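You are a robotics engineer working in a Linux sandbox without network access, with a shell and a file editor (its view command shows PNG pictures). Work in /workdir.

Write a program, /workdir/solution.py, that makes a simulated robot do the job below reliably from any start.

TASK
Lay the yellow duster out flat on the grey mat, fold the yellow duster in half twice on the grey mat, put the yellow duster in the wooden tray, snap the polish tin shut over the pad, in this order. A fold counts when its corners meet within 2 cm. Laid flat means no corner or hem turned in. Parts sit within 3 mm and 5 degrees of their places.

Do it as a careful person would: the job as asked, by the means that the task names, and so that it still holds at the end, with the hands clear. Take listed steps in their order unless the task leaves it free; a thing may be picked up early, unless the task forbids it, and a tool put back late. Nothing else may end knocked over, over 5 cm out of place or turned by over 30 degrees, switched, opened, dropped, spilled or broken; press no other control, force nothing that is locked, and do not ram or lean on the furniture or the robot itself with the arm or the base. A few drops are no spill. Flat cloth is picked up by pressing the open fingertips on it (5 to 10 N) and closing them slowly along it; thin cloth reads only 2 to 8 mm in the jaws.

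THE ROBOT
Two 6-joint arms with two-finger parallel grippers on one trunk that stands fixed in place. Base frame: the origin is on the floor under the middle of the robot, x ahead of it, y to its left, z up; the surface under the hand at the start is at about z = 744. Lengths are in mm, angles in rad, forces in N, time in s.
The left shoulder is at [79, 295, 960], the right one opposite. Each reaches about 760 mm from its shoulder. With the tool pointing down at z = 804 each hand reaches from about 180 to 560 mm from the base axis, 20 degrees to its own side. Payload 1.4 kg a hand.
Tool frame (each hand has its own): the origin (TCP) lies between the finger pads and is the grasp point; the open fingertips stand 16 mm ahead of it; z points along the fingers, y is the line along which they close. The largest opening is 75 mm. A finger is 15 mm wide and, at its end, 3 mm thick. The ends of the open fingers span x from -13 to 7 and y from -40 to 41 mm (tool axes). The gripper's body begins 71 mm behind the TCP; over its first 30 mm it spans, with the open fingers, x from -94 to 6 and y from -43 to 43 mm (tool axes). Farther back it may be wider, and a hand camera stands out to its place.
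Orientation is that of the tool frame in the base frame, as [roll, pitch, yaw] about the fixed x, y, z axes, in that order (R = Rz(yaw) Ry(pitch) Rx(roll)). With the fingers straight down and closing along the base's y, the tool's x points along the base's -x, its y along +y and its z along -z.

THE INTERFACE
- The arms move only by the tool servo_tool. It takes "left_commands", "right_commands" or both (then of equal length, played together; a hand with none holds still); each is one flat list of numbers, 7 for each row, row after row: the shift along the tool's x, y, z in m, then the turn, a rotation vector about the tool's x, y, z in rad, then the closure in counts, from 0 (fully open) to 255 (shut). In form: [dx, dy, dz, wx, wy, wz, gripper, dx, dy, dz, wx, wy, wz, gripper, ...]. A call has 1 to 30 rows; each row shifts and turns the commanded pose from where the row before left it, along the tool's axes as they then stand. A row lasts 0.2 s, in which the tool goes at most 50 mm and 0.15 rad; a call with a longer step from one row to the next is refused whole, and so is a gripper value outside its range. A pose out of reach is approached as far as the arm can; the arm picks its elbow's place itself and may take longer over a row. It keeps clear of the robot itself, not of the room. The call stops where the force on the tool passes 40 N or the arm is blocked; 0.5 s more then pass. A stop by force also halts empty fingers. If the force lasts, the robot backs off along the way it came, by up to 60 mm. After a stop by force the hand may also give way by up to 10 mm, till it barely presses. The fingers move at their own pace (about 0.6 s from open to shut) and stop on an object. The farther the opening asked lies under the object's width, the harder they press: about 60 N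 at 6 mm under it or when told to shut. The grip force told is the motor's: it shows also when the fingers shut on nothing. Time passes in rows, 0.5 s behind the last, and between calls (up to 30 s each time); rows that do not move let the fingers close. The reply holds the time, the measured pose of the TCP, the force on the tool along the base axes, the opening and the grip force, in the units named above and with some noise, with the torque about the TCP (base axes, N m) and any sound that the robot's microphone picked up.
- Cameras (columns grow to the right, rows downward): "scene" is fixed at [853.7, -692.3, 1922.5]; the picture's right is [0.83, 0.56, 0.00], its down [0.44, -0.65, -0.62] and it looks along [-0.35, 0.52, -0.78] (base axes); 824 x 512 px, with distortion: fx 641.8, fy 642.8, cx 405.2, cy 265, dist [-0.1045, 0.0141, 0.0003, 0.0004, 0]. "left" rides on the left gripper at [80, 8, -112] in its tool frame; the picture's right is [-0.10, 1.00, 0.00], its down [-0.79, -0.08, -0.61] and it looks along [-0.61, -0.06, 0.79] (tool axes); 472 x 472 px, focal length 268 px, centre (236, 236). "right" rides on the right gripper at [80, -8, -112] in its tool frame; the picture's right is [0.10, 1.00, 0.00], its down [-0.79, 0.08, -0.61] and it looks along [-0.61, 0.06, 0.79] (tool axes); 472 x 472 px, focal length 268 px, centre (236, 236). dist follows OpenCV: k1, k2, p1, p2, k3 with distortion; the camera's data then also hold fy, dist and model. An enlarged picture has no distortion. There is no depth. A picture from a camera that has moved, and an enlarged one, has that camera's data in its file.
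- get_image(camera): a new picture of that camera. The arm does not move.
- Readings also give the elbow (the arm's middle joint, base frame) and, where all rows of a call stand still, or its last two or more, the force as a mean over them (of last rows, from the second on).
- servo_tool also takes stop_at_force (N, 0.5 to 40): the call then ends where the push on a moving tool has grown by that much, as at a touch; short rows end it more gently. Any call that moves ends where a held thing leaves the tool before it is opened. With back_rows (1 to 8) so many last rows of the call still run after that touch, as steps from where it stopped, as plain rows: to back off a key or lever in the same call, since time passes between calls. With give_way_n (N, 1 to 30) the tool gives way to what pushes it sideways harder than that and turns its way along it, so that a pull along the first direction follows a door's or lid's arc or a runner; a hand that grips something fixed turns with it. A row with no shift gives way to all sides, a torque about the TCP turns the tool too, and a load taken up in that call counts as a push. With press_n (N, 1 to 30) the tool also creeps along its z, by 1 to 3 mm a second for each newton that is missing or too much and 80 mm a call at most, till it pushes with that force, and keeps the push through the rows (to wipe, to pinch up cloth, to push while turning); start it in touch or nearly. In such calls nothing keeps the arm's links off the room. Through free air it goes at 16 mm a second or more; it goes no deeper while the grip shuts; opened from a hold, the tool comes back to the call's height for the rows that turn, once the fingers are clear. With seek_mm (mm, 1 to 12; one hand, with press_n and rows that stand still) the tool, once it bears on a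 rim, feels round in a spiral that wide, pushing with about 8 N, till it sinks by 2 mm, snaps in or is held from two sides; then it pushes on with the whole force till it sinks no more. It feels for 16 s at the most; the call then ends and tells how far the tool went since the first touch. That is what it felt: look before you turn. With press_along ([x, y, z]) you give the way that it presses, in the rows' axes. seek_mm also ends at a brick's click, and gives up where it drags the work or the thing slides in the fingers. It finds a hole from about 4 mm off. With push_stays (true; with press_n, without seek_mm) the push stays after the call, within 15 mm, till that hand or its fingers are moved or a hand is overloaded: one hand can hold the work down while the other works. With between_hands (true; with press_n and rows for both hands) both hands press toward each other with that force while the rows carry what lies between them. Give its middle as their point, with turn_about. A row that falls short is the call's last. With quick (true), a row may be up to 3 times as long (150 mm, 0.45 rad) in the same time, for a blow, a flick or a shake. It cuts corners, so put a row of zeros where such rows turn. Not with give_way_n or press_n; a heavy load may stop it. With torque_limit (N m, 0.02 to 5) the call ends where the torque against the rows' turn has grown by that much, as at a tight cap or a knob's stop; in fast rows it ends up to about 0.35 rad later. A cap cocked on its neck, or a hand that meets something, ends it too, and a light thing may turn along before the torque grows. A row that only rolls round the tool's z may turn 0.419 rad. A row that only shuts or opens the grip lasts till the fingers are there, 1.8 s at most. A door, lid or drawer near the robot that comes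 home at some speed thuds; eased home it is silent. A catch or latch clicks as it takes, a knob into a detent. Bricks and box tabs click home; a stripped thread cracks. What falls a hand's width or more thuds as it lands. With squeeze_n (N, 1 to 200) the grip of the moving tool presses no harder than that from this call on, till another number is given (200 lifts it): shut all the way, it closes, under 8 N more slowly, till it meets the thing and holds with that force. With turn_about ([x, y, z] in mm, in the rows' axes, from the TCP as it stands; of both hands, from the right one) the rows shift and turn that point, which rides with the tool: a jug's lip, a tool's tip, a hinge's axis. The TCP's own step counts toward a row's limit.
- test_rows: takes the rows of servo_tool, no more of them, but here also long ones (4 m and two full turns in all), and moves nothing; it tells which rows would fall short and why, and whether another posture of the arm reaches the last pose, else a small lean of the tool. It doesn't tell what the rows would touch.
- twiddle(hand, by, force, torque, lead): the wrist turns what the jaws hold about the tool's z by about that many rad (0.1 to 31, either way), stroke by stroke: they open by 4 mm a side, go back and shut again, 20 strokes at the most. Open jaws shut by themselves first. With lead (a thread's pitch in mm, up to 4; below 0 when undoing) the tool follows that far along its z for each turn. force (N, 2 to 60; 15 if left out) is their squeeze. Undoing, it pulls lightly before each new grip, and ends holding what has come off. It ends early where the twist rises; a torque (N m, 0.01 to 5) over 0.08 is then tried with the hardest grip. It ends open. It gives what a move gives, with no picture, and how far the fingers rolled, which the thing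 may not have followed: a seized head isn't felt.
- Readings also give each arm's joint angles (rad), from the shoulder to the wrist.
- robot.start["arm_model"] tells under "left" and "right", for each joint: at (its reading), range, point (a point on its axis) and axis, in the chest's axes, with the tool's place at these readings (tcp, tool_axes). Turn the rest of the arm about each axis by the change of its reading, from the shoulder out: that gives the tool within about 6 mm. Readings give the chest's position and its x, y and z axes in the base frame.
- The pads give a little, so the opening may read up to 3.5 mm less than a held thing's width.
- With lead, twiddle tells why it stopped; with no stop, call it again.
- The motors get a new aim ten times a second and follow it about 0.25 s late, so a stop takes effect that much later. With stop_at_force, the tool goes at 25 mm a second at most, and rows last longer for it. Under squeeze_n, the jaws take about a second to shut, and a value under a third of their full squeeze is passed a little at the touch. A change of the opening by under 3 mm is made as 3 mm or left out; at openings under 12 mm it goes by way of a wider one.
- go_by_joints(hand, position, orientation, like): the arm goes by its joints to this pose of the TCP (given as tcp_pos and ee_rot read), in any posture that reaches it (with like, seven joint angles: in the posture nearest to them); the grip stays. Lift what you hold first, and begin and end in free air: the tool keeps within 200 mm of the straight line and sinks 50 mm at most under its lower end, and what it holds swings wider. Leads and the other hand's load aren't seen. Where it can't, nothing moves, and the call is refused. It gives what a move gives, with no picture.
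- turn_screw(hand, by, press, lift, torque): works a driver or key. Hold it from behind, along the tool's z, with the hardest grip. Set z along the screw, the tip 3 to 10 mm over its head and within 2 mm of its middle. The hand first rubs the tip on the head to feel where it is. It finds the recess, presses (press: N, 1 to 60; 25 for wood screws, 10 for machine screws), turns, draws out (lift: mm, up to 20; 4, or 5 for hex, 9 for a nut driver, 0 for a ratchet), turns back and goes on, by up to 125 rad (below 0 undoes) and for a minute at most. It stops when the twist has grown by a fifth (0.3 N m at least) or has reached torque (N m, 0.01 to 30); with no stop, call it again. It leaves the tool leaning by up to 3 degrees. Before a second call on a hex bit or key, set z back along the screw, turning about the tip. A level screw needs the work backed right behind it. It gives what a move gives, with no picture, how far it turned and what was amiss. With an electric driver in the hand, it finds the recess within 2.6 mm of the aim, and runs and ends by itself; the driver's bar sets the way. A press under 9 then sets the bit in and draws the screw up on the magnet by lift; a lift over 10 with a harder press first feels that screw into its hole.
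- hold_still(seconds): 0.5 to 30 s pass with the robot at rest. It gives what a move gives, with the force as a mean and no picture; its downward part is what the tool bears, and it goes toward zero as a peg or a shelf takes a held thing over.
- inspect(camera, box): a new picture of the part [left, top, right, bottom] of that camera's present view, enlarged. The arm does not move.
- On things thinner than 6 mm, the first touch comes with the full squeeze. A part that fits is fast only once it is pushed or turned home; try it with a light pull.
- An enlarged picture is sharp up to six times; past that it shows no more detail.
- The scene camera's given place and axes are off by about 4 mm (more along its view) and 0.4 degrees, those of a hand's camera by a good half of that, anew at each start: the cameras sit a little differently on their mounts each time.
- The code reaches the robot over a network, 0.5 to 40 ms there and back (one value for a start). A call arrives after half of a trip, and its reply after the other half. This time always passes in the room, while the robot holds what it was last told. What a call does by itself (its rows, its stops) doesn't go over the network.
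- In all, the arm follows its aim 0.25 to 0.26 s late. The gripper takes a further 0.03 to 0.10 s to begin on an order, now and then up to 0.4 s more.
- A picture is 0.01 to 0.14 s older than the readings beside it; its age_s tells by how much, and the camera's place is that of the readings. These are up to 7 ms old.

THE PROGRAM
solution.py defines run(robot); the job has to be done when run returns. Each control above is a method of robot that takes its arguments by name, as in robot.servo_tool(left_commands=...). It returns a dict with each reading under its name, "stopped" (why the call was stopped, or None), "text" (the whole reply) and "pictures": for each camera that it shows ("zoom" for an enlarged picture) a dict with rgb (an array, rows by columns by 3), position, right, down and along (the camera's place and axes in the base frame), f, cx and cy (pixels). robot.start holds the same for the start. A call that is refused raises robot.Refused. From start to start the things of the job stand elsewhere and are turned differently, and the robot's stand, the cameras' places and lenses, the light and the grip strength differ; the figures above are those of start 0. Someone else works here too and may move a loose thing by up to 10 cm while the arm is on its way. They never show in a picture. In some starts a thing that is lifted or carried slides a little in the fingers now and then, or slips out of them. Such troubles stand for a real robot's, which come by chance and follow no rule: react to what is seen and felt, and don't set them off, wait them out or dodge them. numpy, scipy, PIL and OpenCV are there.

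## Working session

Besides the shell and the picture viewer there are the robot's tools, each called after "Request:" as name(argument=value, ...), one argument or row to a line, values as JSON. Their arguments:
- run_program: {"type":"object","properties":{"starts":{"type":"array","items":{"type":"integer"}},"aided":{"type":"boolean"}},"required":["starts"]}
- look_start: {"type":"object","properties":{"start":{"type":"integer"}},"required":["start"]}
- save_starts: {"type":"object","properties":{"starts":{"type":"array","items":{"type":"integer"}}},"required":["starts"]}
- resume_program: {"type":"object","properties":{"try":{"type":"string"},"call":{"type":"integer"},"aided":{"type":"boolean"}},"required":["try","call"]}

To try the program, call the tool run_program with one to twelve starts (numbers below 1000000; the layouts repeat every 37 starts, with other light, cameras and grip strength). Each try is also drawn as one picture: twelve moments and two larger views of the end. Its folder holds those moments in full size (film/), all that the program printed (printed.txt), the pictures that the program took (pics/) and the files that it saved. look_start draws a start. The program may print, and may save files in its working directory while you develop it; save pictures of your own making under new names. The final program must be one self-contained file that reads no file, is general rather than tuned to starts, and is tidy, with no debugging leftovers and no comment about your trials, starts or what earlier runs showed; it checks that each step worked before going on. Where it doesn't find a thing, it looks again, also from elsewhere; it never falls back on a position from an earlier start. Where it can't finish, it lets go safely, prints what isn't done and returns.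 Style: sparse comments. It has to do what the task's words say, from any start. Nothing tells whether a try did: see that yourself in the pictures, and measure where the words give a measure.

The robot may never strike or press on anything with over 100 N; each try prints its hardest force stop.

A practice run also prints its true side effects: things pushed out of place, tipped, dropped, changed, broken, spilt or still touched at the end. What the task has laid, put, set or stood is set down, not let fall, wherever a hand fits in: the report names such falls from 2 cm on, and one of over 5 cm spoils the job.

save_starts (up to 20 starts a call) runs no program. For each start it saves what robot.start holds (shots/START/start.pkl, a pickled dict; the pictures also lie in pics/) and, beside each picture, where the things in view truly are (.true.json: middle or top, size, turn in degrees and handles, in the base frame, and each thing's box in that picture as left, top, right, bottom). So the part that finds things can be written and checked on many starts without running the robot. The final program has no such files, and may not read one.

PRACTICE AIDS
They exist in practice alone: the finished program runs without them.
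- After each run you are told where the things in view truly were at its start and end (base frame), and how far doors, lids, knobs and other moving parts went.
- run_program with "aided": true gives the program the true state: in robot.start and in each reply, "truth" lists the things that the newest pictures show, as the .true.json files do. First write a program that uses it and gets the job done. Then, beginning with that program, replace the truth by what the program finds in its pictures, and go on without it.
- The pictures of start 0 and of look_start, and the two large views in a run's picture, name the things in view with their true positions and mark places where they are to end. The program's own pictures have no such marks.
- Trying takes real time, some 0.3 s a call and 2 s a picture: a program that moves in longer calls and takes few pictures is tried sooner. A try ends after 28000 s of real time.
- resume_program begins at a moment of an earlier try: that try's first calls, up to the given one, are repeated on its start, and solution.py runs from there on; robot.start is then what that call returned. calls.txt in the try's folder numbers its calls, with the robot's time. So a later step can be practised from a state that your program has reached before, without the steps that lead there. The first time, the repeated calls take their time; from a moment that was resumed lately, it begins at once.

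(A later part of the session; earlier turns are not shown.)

```bash
cd /workdir; wc -l src/*; cat src/60_duster.py
```

```text
   165 src/00_geometry.py
   198 src/10_camera.py
   198 src/20_rig.py
   214 src/30_outline.py
   121 src/40_bench.py
   271 src/50_hands.py
   659 src/60_duster.py
   233 src/70_tin.py
    49 src/80_run.py
  2108 total
# ---------------------------------------------------------------- the duster

NEAR_EDGE, RIGHT_EDGE, FAR_EDGE, LEFT_EDGE = range(4)
TRAY_SIDE, TRAY_INSIDE, TRAY_RIM = 240.0, 226.0, 770.0
PACK_Z = MAT_Z + 8
SIDEWAYS = {LEFT: 1, RIGHT: -1}
FACING = {LEFT: -np.pi / 2, RIGHT: None}


class Duster:
    """Spreading, folding and stowing the duster. Places are in the work frame, which is square with the mat."""

    def __init__(self, bench):
        self.bench, self.rig, self.hands = bench, bench.rig, Hands(bench)
        self.mat_x, self.mat_y = bench.work.local(bench.mat.origin)
        self.near = self.mat_x - MAT_HALF[0]
        self.front = np.clip(290, self.near + 12, self.near + 110)
        self.middle = np.clip(0, self.mat_y - 58, self.mat_y + 58)
        self.chance, self.folded, self.size = np.random.default_rng(0), False, None

    def look(self, *cameras, besides=()):
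        bench = self.bench
        views = [bench.scene_view() if camera == SCENE else bench.sighted(camera) for camera in cameras]
        outline = Outline(bench.mat, [*besides, *views])
        show(self.bench, outline)
        return outline

    def survey(self, x=150):
        spots = {hand: self.bench.work.world((self.front + x, self.middle + 110 * side)) for hand, side in SIDEWAYS.items()}
        self.rig.go({hand: self.bench.overlook(hand, spot) for hand, spot in spots.items()}, rest=1)
        outline = self.look(SCENE, *HANDS)
        if outline.sure.mean() < 0.97 and outline.area > 0.9 * SIDE ** 2:
            hidden = outline.rim[~outline.sure]
            spots = {hand: max(hidden, key=lambda point: side * point[1]) for hand, side in SIDEWAYS.items()}
            hand = min(HANDS, key=lambda hand: norm(spots[hand] - ARM_BASE[hand][:2]))
            self.bench.park(set(HANDS) - {hand})
            self.rig.go({hand: self.bench.overlook(hand, (spots[hand] + outline.centre) / 2 - [70, 0])}, rest=1)
            outline = self.look(SCENE, hand, besides=outline.views)
        return outline

    def approach(self, poses, outline, height=70):
        """Hovers over the poses and makes sure that the duster still lies as it did."""
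        if not poses:
            raise Setback('the duster is out of reach')
        self.hands.hover(poses, height)
        close = self.look(SCENE, *poses)
        if close.strayed(outline) > 12:
            raise Setback('the duster has been moved')
        return close

    def corners_seen(self, camera, *guesses):
        """These corners as the camera sees them now."""
        seen = self.look(camera)
        return [guess if (corner := seen.corner_near(guess, 18)) is None else corner for guess in guesses]

    def stance(self, span, y):
        """The hands side by side, each turned as the line between them is, as far as its wrist allows."""
        rig, work = self.rig, self.bench.work
        turned = wrap(work.yaw + np.pi / 2 - heading(rig.tip(LEFT) - rig.tip(RIGHT)))
        stance = {}
        for hand, side in SIDEWAYS.items():
            ahead = bearing(hand, work.world((380, y + side * span / 2)))
            azimuth = np.clip(attitude(hand, *rig.pose(hand))[2] + turned, max(ahead, 0) - 1.6, min(ahead, 0) + 1.6)
            stance[hand] = vec(0, side * span / 2), tool(azimuth)
        return stance

    def square_stance(self, span):
        """The hands side by side, closing across the line between them."""
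        rig, yaw = self.rig, self.bench.work.yaw
        return {hand: (vec(0, side * span / 2), tool(yaw + np.pi / 2 * np.sign(wrap(attitude(hand, *rig.pose(hand))[2] - yaw))))
                for hand, side in SIDEWAYS.items()}

    # spreading

    def spread(self, rounds):
        """Hangs the duster from its nearest tips and trails it over the mat until a whole hem shows, then lays it out."""
        lays, spans = 0, [0]
        for count in range(rounds):
            try:
                outline = self.survey()
                if self.bench.mat.local(outline.centre)[1] > MAT_HALF[1] + 25:
                    self.retrieve(outline)
                    continue
                if self.folded:
                    self.folded = False
                    self.unfold(outline)
                    continue
                if lays:
                    outline = self.smooth_hem(outline)
                    if self.lies_flat(outline):
                        outline, pointed = self.open_corners(outline)
                        if self.lies_flat(outline) and (pointed or self.lenient()):
                            return outline
                        lays += not pointed
                note('SURVEY', *flatness(self, outline))
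                tips = [tip for tip in outline.tips() if self.bench.on_mat(tip.point + 15 * tip.inward, (4, 6))]
                hem = self.near_hem(outline, tips) if lays < 2 else None
                lays = lays + 1 if hem else 0
                if hem:
                    self.lay_out(hem, outline)
                    continue
                pair = self.choose_pair(outline, tips, 0.03 * min(max(count - 4, 0), 8), 1.75 if spans[-1] or not count else 0)
                spans.append(norm(pair[LEFT][0].point - pair[RIGHT][0].point) if pair else 0)
                if len(spans) > 3 and np.ptp(spans[-3:]) < 40 and max(spans[-3:]) < SIDE - 20:
                    spans[-1] = 0
                if spans[-1]:
                    self.take_tips(pair, outline)
                    self.trail()
                else:
                    self.fetch(outline, tips, high=count > 0)
            except Setback as setback:
                note('SETBACK', setback)
                self.hands.give_back()
        raise Setback('the duster does not lie flat')

    def lies_flat(self, outline):
        shape = Rectangle(outline, self.bench.work)
        return shape.dent < 13 and shape.misfit(SIDE, SIDE) < 12 and self.bench.on_mat(shape.corners, -4)

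    def lenient(self):
        return False

    def smooth_hem(self, outline):
        """Draws out the pleats along the near hem of a duster that is nearly flat."""
        for _ in range(2):
            shape = Rectangle(outline, self.bench.work)
            if outline.area < 0.92 * SIDE ** 2 or shape.dent > 36:
                break
            note('SURVEY', *flatness(self, outline))
            middle, along = shape.middle(FAR_EDGE)
            side, depth = Frame(middle, heading(along)).local(outline.rim).T
            slack = np.where((depth > 270) & (abs(side) < 160) & outline.sure, SIDE - depth, 0)
            point, out, way = outline.rim[slack.argmax()], across(along), min(slack.max() + 8, 34)
            hand, pinch = LEFT if point[1] > -60 else RIGHT, Pinch(point - 48 * out, out, 40, play=0.3)
            pose = slack.max() > 9 and self.hands.pose_for(hand, pinch)
            if not pose:
                break
            note('SMOOTH', hand, float(slack.max()), point)
            self.bench.park(set(HANDS) - {hand})
            self.hands.hover({hand: pose}, 60)
            self.hands.stroke(hand, pinch, pose, way, way / 2)
            outline = self.survey()
        return outline

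    def open_corners(self, outline):
        """Strokes out the corners whose tips are turned in; tells the outline and whether none is left."""
        note('SURVEY', *flatness(self, outline))
        shape = Rectangle(outline, self.bench.work)
        blunt, stroked = [index for index in range(4) if self.is_blunt(shape, index)], False
        for _ in range(2):
            if not any([self.stroke_corner(shape, index) for index in blunt]):
                break
            blunt, stroked = [index for index in blunt if self.is_blunt(shape, index)], True
        return self.survey() if stroked else outline, not blunt

    def is_blunt(self, shape, index):
        """Whether the corner is wide just behind its tip."""
        rig, corner, hand = self.rig, shape.corners[index], LEFT if index in (0, 3) else RIGHT
        spots = Grid(Frame(corner, heading(corner - shape.centre)), 36, 0.5).level(MAT_Z + 2)
        close = rig.look(SCENE, rig.window(rig.scene, spots[::8, ::8].reshape(-1, 3)))
        if not (close.sample(close.hidden, spots[36:-36, 36:-36]) < 0.5).all():
            self.bench.park(set(HANDS) - {hand})
            rig.go({hand: self.bench.overlook(hand, corner, 380)}, rest=1)
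            close = rig.look(hand, rig.window(rig.look(hand), spots[::8, ::8].reshape(-1, 3)))
        cloth = largest(close.sample(close.yellow(), spots) > 0.5)
        tip = np.flatnonzero(cloth.sum(0) > 1).max(initial=0)
        width = 0.5 * cloth[:, max(tip - 10, 0):tip + 1].any(1).sum()
        blunted(close, index, corner, width, tip / 2 - 36) #dev
        return width > 23

    def stroke_corner(self, shape, index):
        """One fingertip pins the cloth while the other strokes over the corner; False if it is out of reach."""
        hands, corner, inward = self.hands, shape.corners[index], shape.inward(index)

        def pinch(corner, swing):
            out = toward(heading(-inward.sum(0)) + swing)
            return Pinch(corner + 9 * inward.sum(0) - 50 * out, out, 22, play=0.1)

        for swing, hand in itertools.product((0, 0.4, -0.4, 0.78, -0.78), HANDS if index in (0, 3) else HANDS[::-1]):
            pose = hands.pose_for(hand, pinch(corner, swing))
            if pose:
                self.bench.park(set(HANDS) - {hand})
                hands.hover({hand: pose}, 80)
                aim = pinch(self.look(hand).corner(corner, inward), swing)
                hands.stroke(hand, aim, hands.pose_for(hand, aim, attitude(hand, *pose)[2]) or pose, 50, 29)
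                peek(self.rig, hand, 'stroked', at(corner, 750), half=60)
                self.bench.park([hand])
                return True
        return False

    def near_hem(self, outline, tips):
        """Each hand's corner, if a whole hem lies straight on the near side."""
        work = self.bench.work
        for left, right in itertools.permutations([tip for tip in tips if tip.angle < 2.2], 2):
            line = right.point - left.point
            hem = Frame(left.point, heading(line))
            along, back = hem.local(outline.rim).T
            front = (along > 20) & (along < norm(line) - 20) & (back < 60)
            if abs(norm(line) - SIDE + 10) < 26 and hem.y @ work.x > 0.8 and front.any() and abs(back[front]).max() < 24:
                sides = along[(back > 30) & (back < 70)]
                if len(sides) and abs(sides.min()) < 24 and abs(sides.max() - norm(line)) < 24:
                    return {hand: outline.corner(tip.point, np.array([side * hem.x, hem.y]))
                            for tip, (hand, side) in zip((left, right), SIDEWAYS.items())}
        return None

    def take_hem(self, corners, outline, near=True, inset=0):
        """Pinches the top layer's near or far hem at each hand's corner."""
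        hands, along = self.hands, unit(corners[RIGHT] - corners[LEFT])
        edges = {hand: np.array([side * along, across(along if near else -along)]) for hand, side in SIDEWAYS.items()}

        def pinch(hand, outline):
            return hem_pinch(outline.corner(corners[hand], edges[hand]) + inset * edges[hand].sum(0), *edges[hand], FACING[hand])

        self.approach(hands.poses_for({hand: pinch(hand, outline) for hand in HANDS}), outline)
        for hand in HANDS:
            hands.grasp(hand, lambda _: pinch(hand, self.look(hand)))
        hands.lift(HANDS, 60)

    def lay_out(self, corners, outline):
        """Flings the duster out by its near corners and draws it onto the mat."""
        hands, front, y = self.hands, self.front, self.middle
        note('LAY out')
        self.take_hem(corners, outline)
        stance = self.square_stance(SIDE - 2 * HEM_INSET + 13)
        hands.carry(stance, [(500, y, 365)], rest=3)
        snap(self, 'taut')
        fling = ((590, 370), (675, 370), (715, 355), (680, 285), (600, 195), (front + 190, 130))
        hands.carry(stance, [(x, y, height) for x, height in fling], quick=True)
        hands.carry(stance, [(front + HEM_BITE + x, y, height) for x, height in ((26, 50), (-4, 22), (8, 6))], step=40)
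        hands.smooth_out(HANDS)

    def choose_pair(self, outline, tips, whim, least):
        """The two tips that most likely are neighbouring corners and that the hands can take together."""
        ahead = outline.rim @ self.bench.work.x

        def worth(tip):
            x = tip.point @ self.bench.work.x
            return tip.quality + min(ahead.max() - x, 220) / 400 + 0.3 * (x < ahead.min() + 25) * (tip.angle < 2.3)

        def merit(left, right):
            return (worth(left) + worth(right) + 0.7 * (left.link(right) + right.link(left))
                    + np.interp(norm(left.point - right.point), (170, 340, 420), (0, 0.3, -0.2)) + self.chance.normal(0, whim))

        def uncrossed(left, right):
            forward, aside = left.point - right.point
            return np.hypot(forward, aside) > 170 and aside > (60 if forward < 0 else -0.15 * forward)

        pairs = [(merit(*pair), *pair) for pair in itertools.permutations(tips, 2) if uncrossed(*pair)]
        for score, left, right in sorted(pairs, key=lambda pair: -pair[0])[:20]:
            for others in ((right.point, left.point), (None, None)):
                choice = dict(zip(HANDS, zip((left, right), others)))
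                if score > least and self.hands.poses_for({hand: tip_pinch(*aim) for hand, aim in choice.items()}):
                    note('LAY pair', round(score, 2), left.point, right.point, 'q', float(left.quality), float(right.quality), 'links', float(left.link(right)), float(right.link(left)), others[0] is not None)
                    return choice
        return None

    def take_tips(self, choice, outline):
        """Pinches each hand's (tip, other point) where a close look shows it."""
        close = self.approach(self.hands.poses_for({hand: tip_pinch(*aim) for hand, aim in choice.items()}), outline)
        for hand, (tip, other) in choice.items():
            def aim(attempt):
                tips = (self.look(SCENE, hand) if attempt else close).tips()
                seen = min(tips + [tip], key=lambda found: norm(found.point - tip.point) + 25 * (found is tip))
                seen.quality = tip.quality
                pinch = tip_pinch(seen, other) if attempt < 2 else tip_pinch(seen, depth=32)
                return pinch if self.hands.pose_for(hand, pinch) else tip_pinch(tip, other)

            self.hands.grasp(hand, aim)
        self.hands.lift(choice, 70)

    def trail(self):
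        """Hangs the duster from both hands and draws it away over the mat, so that its free corners lie nearest."""
        hands = self.hands
        span = hands.span()
        y = min(self.middle, self.mat_y + 215 - span / 2)
< truncated lines 287-406 >
...t in stops], step=36)
        hands.let_go(HANDS, 30, 14)
        self.folded = True
        outline = self.survey(crease + 85 - self.front)
        strip = Rectangle(outline, work)
        note('STRIP', 'lengths', strip.lengths, 'dent', float(strip.dent), 'flat was', flat.lengths, measure())
        if strip.dent > 14 or abs(strip.lengths - [flat.width, flat.depth / 2] * 2).max() > 14:
            raise Setback('the first fold is not neat')
        return outline

    def fold_twice(self, outline):
        """Takes the strip's left corners, draws it toward them and lays them on its right corners."""
        rig, hands, work = self.rig, self.hands, self.bench.work
        strip = Rectangle(outline, work)
        frame = Frame((0, 0), strip.yaw)

        bite = 29
        layers(self.flat)

        def pinch(hand, corner):
            if hand == LEFT:
                return Pinch(corner + frame.world((18, -23)), toward(strip.yaw + 2.21), 41, play=0.2, facing=strip.yaw - 2.5, thickness=3)
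            return Pinch(corner + frame.world((-17, -bite)), toward(strip.yaw + 1.72), bite + 10, play=0.05, facing=strip.yaw + 0.15, thickness=3)

        def take(hand, index):
            hands.grasp(hand, lambda _: pinch(hand, self.look(SCENE, hand).corner(strip.corners[index], strip.inward(index))))

        def held(*attitudes):
            return {hand: from_attitude(vec(*work.world((x, y)), work.yaw + azimuth)) for hand, (x, y, azimuth) in zip(HANDS, attitudes)}

        def carry(tips, attitudes, stops):
            hands.carry({hand: (work.local(tips[hand]), attitudes[hand]) for hand in tips}, stops, step=36, rest=2)

        raised, low = held((-0.5, -0.56, -2.3), (0.9, -0.15, 0.3)), held((-0.45, -0.4, -2.75), (0.9, -0.1, 0.15))
        rig.go({RIGHT: (at(work.world(work.local(strip.centre) + [0, -150]), MAT_Z + 260), tool(work.yaw), None)})
        self.approach(hands.poses_for({LEFT: pinch(LEFT, strip.corners[0])}), outline, 75)
        take(LEFT, 0)
        rig.go({LEFT: (rig.tip(LEFT) + 10 * UP, raised[LEFT], None)})
        self.approach(hands.poses_for({RIGHT: pinch(RIGHT, strip.corners[3])}), outline, 75)
        for attempt in range(3):
            take(RIGHT, 3)
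            peek(rig, RIGHT, 'nip')
            tips = {hand: rig.tip(hand)[:2] for hand in HANDS}
            if self.peels_both(frame):
                break
        else:
            raise Setback('the fingers do not catch both layers')
        note('CLEAR', clearance({hand: rig.pose(hand) for hand in HANDS}))
        drag = min(self.mat_y + 240, 30) - work.local(strip.centre)[1]
        tips[LEFT] = tips[LEFT] + 10 * frame.y
        carry(tips, raised, [(0, -70, 90), (0, drag / 2 - 85, 220), (0, drag - 133, 220), (0, drag - 150, 165)])
        note('CLEAR', clearance({hand: rig.pose(hand) for hand in HANDS}))
        ends, frame = self.look(SCENE).right_end(strip.yaw, strip.depth)
        note('ENDS guessed', (strip.corners[[1, 2]] + drag * work.y).ravel(), 'seen', np.ravel(ends), 57.3 * (frame.yaw - strip.yaw), measure())
        tips = {hand: end + frame.world(inset) for hand, end, inset in zip(HANDS, ends, ((14, 24), (-23, bite - 1)))}
        carry(tips, low, [(0, 125, 115), (0, 75, 60)])
        shift = self.look(RIGHT).corner(ends[1], np.array([-frame.x, frame.y])) - ends[1]
        note('ENDS shift', shift, measure())
        tips = {hand: tip + shift for hand, tip in tips.items()}
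        carry(tips, low, [(0, 45, 26), (0, 0, 15)])
        rig.settle({hand: (at(tips[hand], MAT_Z + 14), None, None) for hand in HANDS})
        peek(rig, RIGHT, 'laid', half=130)
        rig.move({LEFT: [(rig.tip(LEFT) - at(10 * frame.y, -2), None, closure(22)), (rig.tip(LEFT) - at(30 * frame.y, -8), None, None)]}, rows=3)
        hands.withdraw([LEFT])
        self.pin(ends[1] + shift + frame.world((-45, strip.width / 2)), frame)
        rig.move({RIGHT: [(rig.tip(RIGHT) + 3 * UP, None, closure(16)), (rig.tip(RIGHT) - at(40 * frame.y, -5), None, None)]}, rows=3)
        self.iron(ends[1] + shift, frame)
        self.bench.park([LEFT])
        self.size = vec(strip.width / 2, strip.depth)
        self.trim(RIGHT, ends[1] + shift, frame, 3, 14)
        self.bench.park([RIGHT])
        self.seen_folded()

    def seen_folded(self):
        """The outline of the duster, which has to lie twice folded on the mat."""
        self.rig.go({LEFT: self.bench.overlook(LEFT, self.look(SCENE).centre, 360)}, rest=1)
        outline = self.look(LEFT)
        pack = Rectangle(outline, self.bench.work)
        note('PACK', 'lengths', pack.lengths, 'dent', float(pack.dent), 'size', self.size, measure())
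        if pack.dent > 16 or abs(pack.lengths - [*self.size] * 2).max() > 18:
            raise Setback('the second fold is not neat')
        return outline

    def peels_both(self, frame):
        """Peels the held end back; if a layer stays on the mat, the right hand puts its corner down again."""
        rig, hands = self.rig, self.hands
        tips = {hand: rig.tip(hand)[:2] for hand in HANDS}

        def lead(*stops):
            rig.go({hand: [(at(tip + y * frame.y, MAT_Z + height), None, None) for y, height in stops]
                    for hand, tip in tips.items()}, step=30, rest=1)

        lead((-22, 28), (-65, 50))
        view = rig.look(RIGHT)
        bared = Grid(Frame(rig.tip(RIGHT)[:2] + frame.world((5, 55)), frame.yaw), 18, 2).level(MAT_Z + 2)
        left = np.nanmean(view.sample(view.yellow(), bared))
        marked(view, bared, f'peel {left:.2f}')
        if left < 0.06 and hands.holds(RIGHT):
            return True
        lead((-20, 32), (5, 18), (3, 8))
        hands.let_go([RIGHT], 30, 14)
        return False

    def pin(self, crease, frame):
        """Presses the left hand's fingertips on the folded duster just inside its crease."""
        rig, R = self.rig, from_attitude(at(-0.15 * frame.x, frame.yaw))
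        rig.go({LEFT: [(at(rig.tip(LEFT), MAT_Z + 100), None, closure(2)), (at(crease, MAT_Z + 90), R, None)]}, rest=1)
        along, beyond = Frame(crease, frame.yaw).local(self.look(LEFT).rim).T
        edge = beyond[(abs(along) < 25) & (abs(beyond) < 25)]
        note('PIN', float(np.median(edge)) if len(edge) else None, clearance({hand: rig.pose(hand) for hand in HANDS}))
        spot = crease + frame.y * ((np.median(edge) if len(edge) else 0) - 15)
        rig.go({LEFT: [(at(spot, MAT_Z + height), R, None) for height in (50, 18)]}, step=30)
        self.bench.touch(LEFT)
        self.bench.press(LEFT, force=22, push_stays=True)

    def iron(self, corner, frame):
        """Strokes the corners of the pinned duster flat."""
        rig, bench = self.rig, self.bench
        R, start = from_attitude(vec(*frame.world((0.4, -0.2)), frame.yaw + 0.1)), at(corner + frame.world((-13, 55)), MAT_Z)
        rig.go({RIGHT: [(rig.tip(RIGHT) + 40 * UP, None, None), (start + 55 * UP, R, closure(4)), (start + 16 * UP, R, None)]}, step=30)
        note('CLEAR', clearance({hand: rig.pose(hand) for hand in HANDS}))
        bench.touch(RIGHT, 4)
        pin = rig.tip(LEFT) #dev
        bench.press(RIGHT, (rig.tip(RIGHT) - at(80 * frame.y, 0), None, None), rows=10, force=4)
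        note('IRON', rig.tip(RIGHT) - start, rig.force(RIGHT), rig.force(LEFT), rig.tip(LEFT) - pin)
        rig.go({RIGHT: (rig.tip(RIGHT) + 60 * UP, None, None)})
        rig.go({LEFT: [(rig.tip(LEFT) + height * UP, None, None) for height in (14, 90)]}, step=14)

    def glimpse(self, hand, corner, frame):
        """The outline's corner, how far inward of it the top layer's lies, and how far the lower layers' far edge."""
        rig, inward = self.rig, np.array([-frame.x, frame.y])
        pose = self.bench.peering(hand, frame, at(corner + (20, 15) @ inward, PACK_Z))
        rig.go({hand: [(at(rig.tip(hand), max(rig.tip(hand)[2], pose[0][2])), None, None), pose]}, rest=1)
        view = self.bench.sighted(hand)
        outline = Outline(self.bench.mat, [view], z=PACK_Z - 2)
        corner = outline.corner(outline.corner(corner, inward, 40), inward)
        around = [at(corner + spot @ inward, PACK_Z) for spot in itertools.product((-20, 70), repeat=2)]
        close = rig.look(hand, rig.window(view, around))
        DBG.clear() #dev
        y = top_edge(close, corner + 6 * inward[0], *inward, PACK_Z)
        x = top_edge(close, corner + (y + 5) * inward[1], *inward[::-1], PACK_Z)
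        keeps(self, hand, [view, close], Frame(corner, frame.yaw), (x, y))
        return corner, vec(x, y), far_edge(close, corner + 4 * inward[1], inward[0], PACK_Z - 3) if y > 9 else 0

    def trim(self, hand, corner, frame, tugs, slack):
        """Makes sure that the top layer's corner lies on the others, with so many tugs at the most."""
        inward = np.array([-frame.x, frame.y])
        for left in reversed(range(tugs + 1)):
            corner, top, bared = self.glimpse(hand, corner, frame)
            offset = top - (bared, min(top[1], 4))
            L = layers() #dev
            note('TRIM', hand, left, *([] if L is None else (L[1:] - L[0]).round().astype(int).tolist()), 'top', top, 'bared', float(bared), 'corner', corner, measure())
            if norm(offset) < slack:
                return
            if left:
                self.tug(hand, corner, inward, top, -offset @ inward)
        raise Setback('the corners do not meet')

    def tug(self, hand, corner, inward, top, shift):
        """Pinches the top layer, whose corner lies so far inward of the outline's, and shifts it."""
        rig, hands = self.rig, self.hands

        def pinch(corner):
            options = [Pinch(corner + (top + (inset, 41)) @ inward, -inward[1], 28, play=0.3) for inset in (35, 45, 55, 65)]
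            return next((option for option in options if hands.pose_for(hand, option)), options[0])

        poses = hands.poses_for({hand: pinch(corner)})
        if not poses:
            raise Setback('the duster is out of reach')
        hands.hover(poses, 70)
        hands.grasp(hand, lambda _: pinch(self.look(hand).corner(corner, inward)))
        start = rig.tip(hand)
        rig.go({hand: [(start + at(share * shift, height), None, None) for share, height in ((0, 18), (1, 18), (1, 4))]}, step=12)
        note('TUG', shift, rig.tip(hand) - start, rig.gap(hand))
        hands.let_go([hand], 30, 14)

    # stowing

    def find_tray(self):
        bench, rig = self.bench, self.rig
        for spot in ((0, 400), (-60, 330), (40, 470)):
            rig.go({LEFT: bench.overlook(LEFT, bench.mat.world(spot), 440)}, rest=1)
            tray = self.tray_in([bench.sighted(LEFT), bench.scene_view()])
            if tray:
                return tray
        raise Setback('the wooden tray is not in sight')

    def tray_in(self, views):
        """The tray's frame, or None. The walls that face the last camera widen its outline."""
        try:
            outline = Outline(Frame(self.bench.mat.world((0, 300)), self.bench.mat.yaw), views, View.wooden, TRAY_RIM - 3, 3)
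        except Setback:
            return None
        shape = Rectangle(outline, self.bench.work)
        tray, excess = Frame(shape.centre, shape.yaw), vec(shape.depth, shape.width) - TRAY_SIDE
        note('TRAY', shape.centre, shape.lengths, float(shape.dent), tray.world(-np.sign(tray.local(views[-1].position)) * excess / 2), (true('wooden tray') or {}).get('centre'))
        if shape.lengths.min() < TRAY_SIDE - 15 or excess.max() > 40 or shape.dent > 25:
            return None
        return Frame(tray.world(-np.sign(tray.local(views[-1].position)) * np.maximum(excess, 0) / 2 * (len(views) < 2)), tray.yaw)

    def take_pack(self):
        """The right hand stands the crease up and the left one takes all layers by their faces; tells where."""
        rig, hands = self.rig, self.hands
        outline = self.seen_folded()
        pack = Rectangle(outline, self.bench.work)
        crease = Frame(pack.corners[0], pack.yaw)

        def pose(x, y, height, lean):
            return at(crease.world((x, y)), MAT_Z + height), from_attitude(at(lean * crease.x, crease.yaw))

        def pinch(attempt):
            return Pinch(crease.world((29, -22 - 3 * attempt)), crease.y, 31 + 3 * attempt, play=0.1, gentle=True)

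        rig.go({LEFT: (*pose(95, 150, 190, -0.3), closure(68))})
        close = self.approach(hands.poses_for({RIGHT: pinch(0)}), outline)
        crease = Frame(close.corner(crease.origin, pack.inward(0)), pack.yaw)
        hands.grasp(RIGHT, pinch)
        rise = [(*pose(29, y, height, lean), None) for y, height, lean in ((-28, 24, 0.3), (-42, 41, 0.7), (-55, 48, 1.05))]
        rig.go({RIGHT: rise}, step=15, rest=1)
        hands.confirm([RIGHT])
        thickness = hands.clamp(LEFT, *pose(95, -56, 12, -0.25), crease.y)
        note('CLAMP', thickness, rig.gap(LEFT), rig.gap(RIGHT), clearance({hand: rig.pose(hand) for hand in HANDS}), measure())
        held = thickness > 3.4
        if not held:
            hands.let_go([LEFT], 60)
            rig.go({RIGHT: rise[1::-1]}, step=15)
        hands.let_go([RIGHT], 16)
        self.bench.park([RIGHT])
        if not held:
            raise Setback('the fingers do not catch all layers')
        return vec(95 - pack.depth / 2, pack.width / 2 - 56)

    def stow(self):
        """Trails the folded duster over the tray's rim."""
        rig, hands = self.rig, self.hands
        tray = self.find_tray()
        x, end = tried(3, self.take_pack, hands.give_back)
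        seen = self.tray_in([self.bench.scene_view()])
        if seen and norm(seen.origin - tray.origin) > 14:
            tray = seen
        lag, start = tray.local(rig.tip(LEFT)) - (x, 0)
        stops = [(0.8, start + 25, 22), (0.35, -185, 38), (-0.15, -150, 46), (-0.1, -100, 50), (-0.05, -60, 45), (0, -20, 32),
                 (0, 15, 24), (0, end + 4, 14)]
        rig.go({LEFT: [(at(tray.world((x + share * lag, max(y, start))), MAT_Z + height), tool(tray.yaw), None)
                       for share, y, height in stops]}, step=24)
        hands.confirm([LEFT])
        hands.let_go([LEFT], 56, 20)
        pack = self.stowed(tray)
        self.trim(LEFT, pack.corners[2], Frame((0, 0), pack.yaw), 0, 19)

    def stowed(self, tray):
        """The folded duster's shape, which has to lie within the tray."""
        self.rig.go({LEFT: self.bench.overlook(LEFT, tray.origin, 380)}, rest=1)
        outline = self.look(LEFT)
        tray = self.tray_in(outline.views) or tray
        pack = Rectangle(outline, tray)
        note('STOWED', 'lengths', pack.lengths, 'dent', float(pack.dent), 'reach', tray.local(outline.rim).min(0), tray.local(outline.rim).max(0), 'yaw', 57.3 * (pack.yaw - tray.yaw), 'size', self.size, measure())
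        closeup(self, outline)
        if abs(tray.local(outline.rim)).max() > TRAY_SIDE / 2 + 3:
            raise Setback('the duster does not lie within the tray')
        if pack.dent > 20 or abs(pack.lengths - [*self.size] * 2).max() > 30:
            raise Setback('the duster has come out of its folds')
        return pack
```

```bash
cd /workdir; cat src/50_hands.py
```

```text
# ---------------------------------------------------------------- pinching and carrying cloth

class Pinch:
    """Where the inner fingertip bears, the way to the outer one and the gap between them.

    The inner fingertip stays in its place as they close, unless the pinch is even.
    """

    def __init__(self, inner, out, gap, even=False, play=0.45, facing=None, thickness=0, gentle=False):
        self.out, self.gap, self.play, self.facing = out, gap, play, facing
        self.thickness, self.gentle = thickness, gentle
        self.centre = inner + out * gap / 2
        self.slide = 0 if even else gap / 2


def tip_pinch(tip, other=None, depth=50):
    """A corner is pinched along the hem that leads to the other point, well inside so that its tip is not creased."""
    if tip.quality < 0.55:
        return Pinch(tip.point + 38 * tip.inward, -tip.inward, 44)
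    if other is None:
        return Pinch(tip.point + (depth + 6) * tip.inward, -tip.inward, 42)
    sign = 1 if across(tip.inward) @ (other - tip.point) > 0 else -1
    along, side = (toward(heading(tip.inward) + way * sign * tip.angle / 2) for way in (1, -1))
    return Pinch(tip.point + 9 * side + depth * along, -along, 40)


def hem_pinch(corner, along, back, facing):
    """A pinch across the hem that runs along from a corner, with both fingertips on the cloth."""
    return Pinch(corner + HEM_INSET * along + HEM_BITE * back, -back, 42, play=0.15, facing=facing)


def even_pinch(centre, out, facing=None, gap=40):
    return Pinch(centre - out * gap / 2, out, gap, even=True, facing=facing)


HEM_INSET, HEM_BITE = 10.0, 51.0


class Hands:
    """The two hands at work on cloth."""

    def __init__(self, bench):
        self.bench, self.rig = bench, bench.rig
        self.outer, self.bite = {}, {}
        self.force = 12

    def pose_for(self, hand, pinch, near=None):
        """A pose with both fingertips on the mat, or None."""
        rig, tip = self.rig, at(pinch.centre, MAT_Z)
        square = heading(pinch.out) + np.pi / 2
        near = next(azimuth for azimuth in (near, pinch.facing, bearing(hand, tip) / 2) if azimuth is not None)

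        def cost(flip, swing, tilt):
            return 1.5 * abs(swing) + abs(tilt - 0.05) + 0.5 * abs(wrap(square + flip + swing - near))

        options = itertools.product((0, np.pi), np.linspace(-pinch.play, pinch.play, 7), np.arange(-0.5, 0.66, 0.05))
        for flip, swing, tilt in sorted(options, key=lambda option: cost(*option)):
            R = tool(square + flip + swing, tilt)
            if rig.reaches(hand, tip, R) and rig.reaches(hand, tip + 60 * UP, R, 0.02) and self.bench.clears(tip, R):
                return tip + at(toward(square + flip + swing), 0) * np.clip(40 * tilt - 3, -8, 4), R
        return None

    def poses_for(self, pinches):
        """A pose for each hand's pinch, or None if the hands cannot take them together."""
        poses = {hand: self.pose_for(hand, pinch) for hand, pinch in pinches.items()}
        return poses if all(poses.values()) and (len(poses) < 2 or clearance(poses) > 55) else None

    def hover(self, poses, height):
        self.rig.go({hand: [(tip + max(height, 130) * UP, R, OPEN), (tip + height * UP, R, OPEN)]
                     for hand, (tip, R) in poses.items()}, rest=1)

    def holds(self, hand):
        return self.rig.grip[hand] > 250 and self.rig.gap(hand) > 1.0

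    def uneven(self, hand, about=np.zeros(3)):
        """From -1 to 1, which fingertip bears the load."""
        rig = self.rig
        R, force = rig.pose(hand)[1], rig.force(hand)
        torque = 1000 * rig.torque(hand) - np.cross(R @ about, force)
        return torque @ R[:, 0] / max(force[2], 6) / (rig.gap(hand) / 2 + 3)

    def level(self, hand, force=8):
        """Rocks the hand until both fingertips bear alike."""
        last = 0
        for _ in range(5):
            R, uneven = self.rig.pose(hand)[1], self.uneven(hand)
            note('   uneven', float(uneven), 'slope', float(57.3 * R[2, 1]), 'outer', float(-self.outer[hand] * uneven), float(-57.3 * self.outer[hand] * R[2, 1]))
            if abs(uneven) < 0.5:
                return
            crossed = last * uneven < 0
            rock = np.sign(uneven) * (0.011 if crossed else 0.022)
            self.bench.press(hand, (None, R @ turn([rock, 0, 0]), None), rows=2, force=force)
            if crossed:
                return
            last = uneven

    def sloped(self, hand, R, thickness, gap):
        """R, rocked so that the outer fingertip is on the mat while the inner one is on the cloth."""
        return R @ turn([self.outer[hand] * np.clip(thickness / (gap + 3), -0.2, 0.2), 0, 0])

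    def gather(self, hand, thickness):
        """Closes in steps, rocking and moving the hand so that the inner fingertip pins the layers and stays put."""
        rig = self.rig
        (start, R), wide, out, lead = rig.pose(hand), rig.gap(hand), self.outward(hand), 3.0
        R = self.sloped(hand, R, -thickness, wide)
        for gap in (*np.linspace(wide, 13, 4)[1:], 0):
            lag = (wide - max(gap, 4)) / 2 + (rig.tip(hand) - start) @ out
            turned = self.sloped(hand, R, thickness, (gap + rig.gap(hand)) / 2)
            self.bench.press(hand, [(rig.tip(hand) - lead * out, turned, None),
                                    (rig.tip(hand) - (lead + lag) * out, None, closure(gap))], rows=2, force=self.force)
            lag = (wide - rig.gap(hand)) / 2 + (rig.tip(hand) - start) @ out
            uneven = self.uneven(hand, TIP)
            note('   gather', rig.gap(hand), 'lead', float(lead), 'lag', float(lag), 'slope', float(-57.3 * self.outer[hand] * rig.pose(hand)[1][2, 1]), 'outer', float(-self.outer[hand] * uneven))
            R = R @ turn([0.012 * np.clip(uneven - 0.2 * self.outer[hand], -1, 1), 0, 0])
            lead = np.clip(lead + 0.5 * lag, 0, 6)

    def alight(self, hand, pinch, pose):
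        """Sets the open fingertips down."""
        tip, R = pose
        self.outer[hand], self.bite[hand] = np.sign(R[:2, 1] @ pinch.out), pinch.gap
        for height in (30, 6):
            self.rig.move({hand: (tip + height * UP, self.sloped(hand, R, pinch.thickness, pinch.gap), closure(pinch.gap))}, step=30)
        self.bench.touch(hand, self.force if pinch.thickness else 8)

    def nip(self, hand, pinch, pose):
        """Presses the open fingertips on the cloth and closes them along it."""
        rig = self.rig
        tip, R = pose
        self.alight(hand, pinch, pose)
        err = rig.tip(hand) - tip #dev
        self.level(hand, self.force if pinch.thickness else 8)
        if pinch.thickness:
            self.gather(hand, pinch.thickness)
        else:
            self.bench.press(hand, (rig.tip(hand) - self.outward(hand) * pinch.slide, None, SHUT), rows=7)
        for _ in range(2):
            if rig.grip[hand] < SHUT:
                self.bench.press(hand, (None, None, SHUT), rows=3)
        if rig.grip[hand] < SHUT or rig.gap(hand) > 4:
            rig.move({hand: (None, None, SHUT)})
        note('NIP', hand, '=>', rig.gap(hand), 'at', tip[:2], 'err', err, 'att', attitude(hand, tip, R) * 57.3)
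        return self.holds(hand)

    def peck(self, hand, pinch, pose):
        """Takes a bulging crease without dragging the top layer toward it."""
        self.alight(hand, pinch, pose)
        start, out = self.rig.tip(hand), self.outward(hand)
        for gap, relief in ((pinch.gap, 4), (20, 0), (10, 0), (0, 0)):
            goal = at(start - ((pinch.gap - gap) / 2 + 3) * out, self.rig.tip(hand)[2] + relief)
            self.rig.move({hand: (goal, None, closure(gap))}, rows=3)
            note('   peck', self.rig.gap(hand), float((pinch.gap - self.rig.gap(hand)) / 2 + (self.rig.tip(hand) - start) @ out), self.rig.force(hand))
        self.rig.move({hand: (None, None, SHUT)})
        note('NIP', hand, 'peck =>', self.rig.gap(hand), measure())
        return self.holds(hand)

    def clamp(self, hand, tip, R, out):
        """Comes down over a standing edge and shuts on its faces; tells how thick it is."""
        rig = self.rig
        self.outer[hand] = np.sign(R[:2, 1] @ out)
        rig.go({hand: [(tip - back * R[:, 2], R, None) for back in (110, 70)]})
        rig.go({hand: (tip, R, None)}, step=25)
        rig.settle({hand: (tip, R, None)})
        peek(rig, hand, 'down', half=150)
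        rig.move({hand: (None, None, SHUT)}, rows=6, squeeze_n=15)
        thickness = rig.gap(hand)
        rig.move({hand: (None, None, SHUT)}, squeeze_n=200)
        return thickness

    def grasp(self, hand, aim):
        """From the hover, pinches where aim(attempt) sees fit, until the cloth is caught."""
        rig = self.rig
        hover = rig.pose(hand)
        for attempt in range(3):
            pinch = aim(attempt)
            pose = self.pose_for(hand, pinch, attitude(hand, *hover)[2])
            if pose is None:
                break
            if (self.peck if pinch.gentle else self.nip)(hand, pinch, pose):
                return
            rig.move({hand: [(rig.tip(hand) + 20 * UP, None, None), (*hover, OPEN)]}, rest=1)
        raise Setback('the fingers do not catch the duster')

    def lift(self, hands, height):
        self.rig.go({hand: (at(self.rig.tip(hand), MAT_Z + height), None, None) for hand in hands})
        self.confirm(hands)

    def confirm(self, hands):
        if not all(map(self.holds, hands)):
            raise Setback('the duster slipped out of the fingers')

    def span(self):
        return norm(self.rig.tip(LEFT) - self.rig.tip(RIGHT))

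    def stretch(self, most, step=26):
        """Draws the hands apart until the cloth is taut; tells their distance."""
        rig = self.rig
        for _ in range(16):
            self.confirm(HANDS)
            apart = unit(rig.tip(RIGHT) - rig.tip(LEFT))
            pull = (rig.force(LEFT) - rig.force(RIGHT)) @ apart / 2
            if pull > 3 or self.span() > most:
                break
            size = step if pull < 1.5 else step / 2
            rig.move({hand: (rig.tip(hand) + share * size * apart, None, None)
                      for hand, share in zip(HANDS, (-0.35, 0.65))})
        note('stretch', self.span(), float(pull))
        return self.span() - min(3 * max(pull, 0), 14)

    def carry(self, stance, stops, **options):
        """Takes the hands through (x, y, height) in the work frame; stance holds each one's (offset, R)."""
        work = self.bench.work
        self.rig.go({hand: [(at(work.world(vec(x, y) + offset), MAT_Z + height), R, None) for x, y, height in stops]
                     for hand, (offset, R) in stance.items()}, **options)
        self.confirm(stance)

    def outward(self, hand):
        return at(unit(self.rig.pose(hand)[1][:2, 1]), 0) * self.outer[hand]

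    def withdraw(self, hands):
        rig = self.rig
        rig.move({hand: (rig.tip(hand) - 80 * rig.pose(hand)[1][:, 2], None, None) for hand in hands})

    def let_go(self, hands, gap=36, shift=0):
        """Opens just above the table; with a shift, the outer fingertip gives way to the cloth."""
        rig = self.rig
        rig.move({hand: (rig.tip(hand) + shift * self.outward(hand), None, closure(gap)) for hand in hands}, rows=3)
        self.withdraw(hands)

    def smooth_out(self, hands, even=False):
        """Opens while pressing, so that the outer fingertips, or all of them, draw the pinched ridge flat."""
        rig = self.rig
        for hand in hands:
            self.bench.touch(hand, 6)
        shifts = {hand: (0 if even else self.bite[hand] / 2 + 12) * self.outward(hand) for hand in hands}
        rig.move({hand: (rig.tip(hand) + shifts[hand], None, closure(self.bite[hand] + 4)) for hand in hands}, rows=7, press_n=6)
        self.withdraw(hands)

    def stroke(self, hand, pinch, pose, way, shift):
        """Sets the fingertips down, and opens them by that way while the hand shifts outward."""
        rig = self.rig
        self.alight(hand, pinch, pose)
        self.level(hand)
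        start = rig.tip(hand) #dev
        self.bench.press(hand, (rig.tip(hand) + shift * self.outward(hand), None, closure(pinch.gap + way)), rows=7)
        note('STROKE', hand, float(way), float(shift), float((rig.tip(hand) - start) @ self.outward(hand)), rig.gap(hand), rig.force(hand), float(self.uneven(hand) * self.outer[hand]))
        rig.move({hand: [(rig.tip(hand) + height * UP, None, None) for height in (15, 90)]})

    def prodding(self, hand, point, azimuths):
        """The steepest way for the shut fingers to touch the point, or None."""
        tip = at(point, MAT_Z)
        ways = [self.rig.leaned(hand, tip, tool(azimuth)) for azimuth in azimuths]
        return next((R for R in ways if self.rig.reaches(hand, tip, R) and self.bench.clears(tip, R)), None)

    def give_back(self):
        """Lowers whatever cloth is still held onto the mat, and lets go."""
        rig = self.rig
        holding = [hand for hand in HANDS if self.holds(hand)]
        for hand in set(HANDS) - set(holding):
            rig.move({hand: (None, None, closure(max(rig.gap(hand), 30)))})
            self.bench.park([hand])
        if holding:
            middle = np.mean([rig.tip(hand) for hand in holding], axis=0)
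            place = at(self.bench.mat.world(np.clip(self.bench.mat.local(middle), -60, 60)), middle[2])
            place[0] = np.clip(place[0], 380, 520)
            if middle[2] < MAT_Z + 110 and self.bench.on_mat(middle, 10):
                place = middle
            over = {hand: rig.tip(hand) + place - middle for hand in holding}
            rig.move({hand: [(tip, None, None), (at(tip, MAT_Z + 12), None, None)] for hand, tip in over.items()})
            self.let_go(holding)
```

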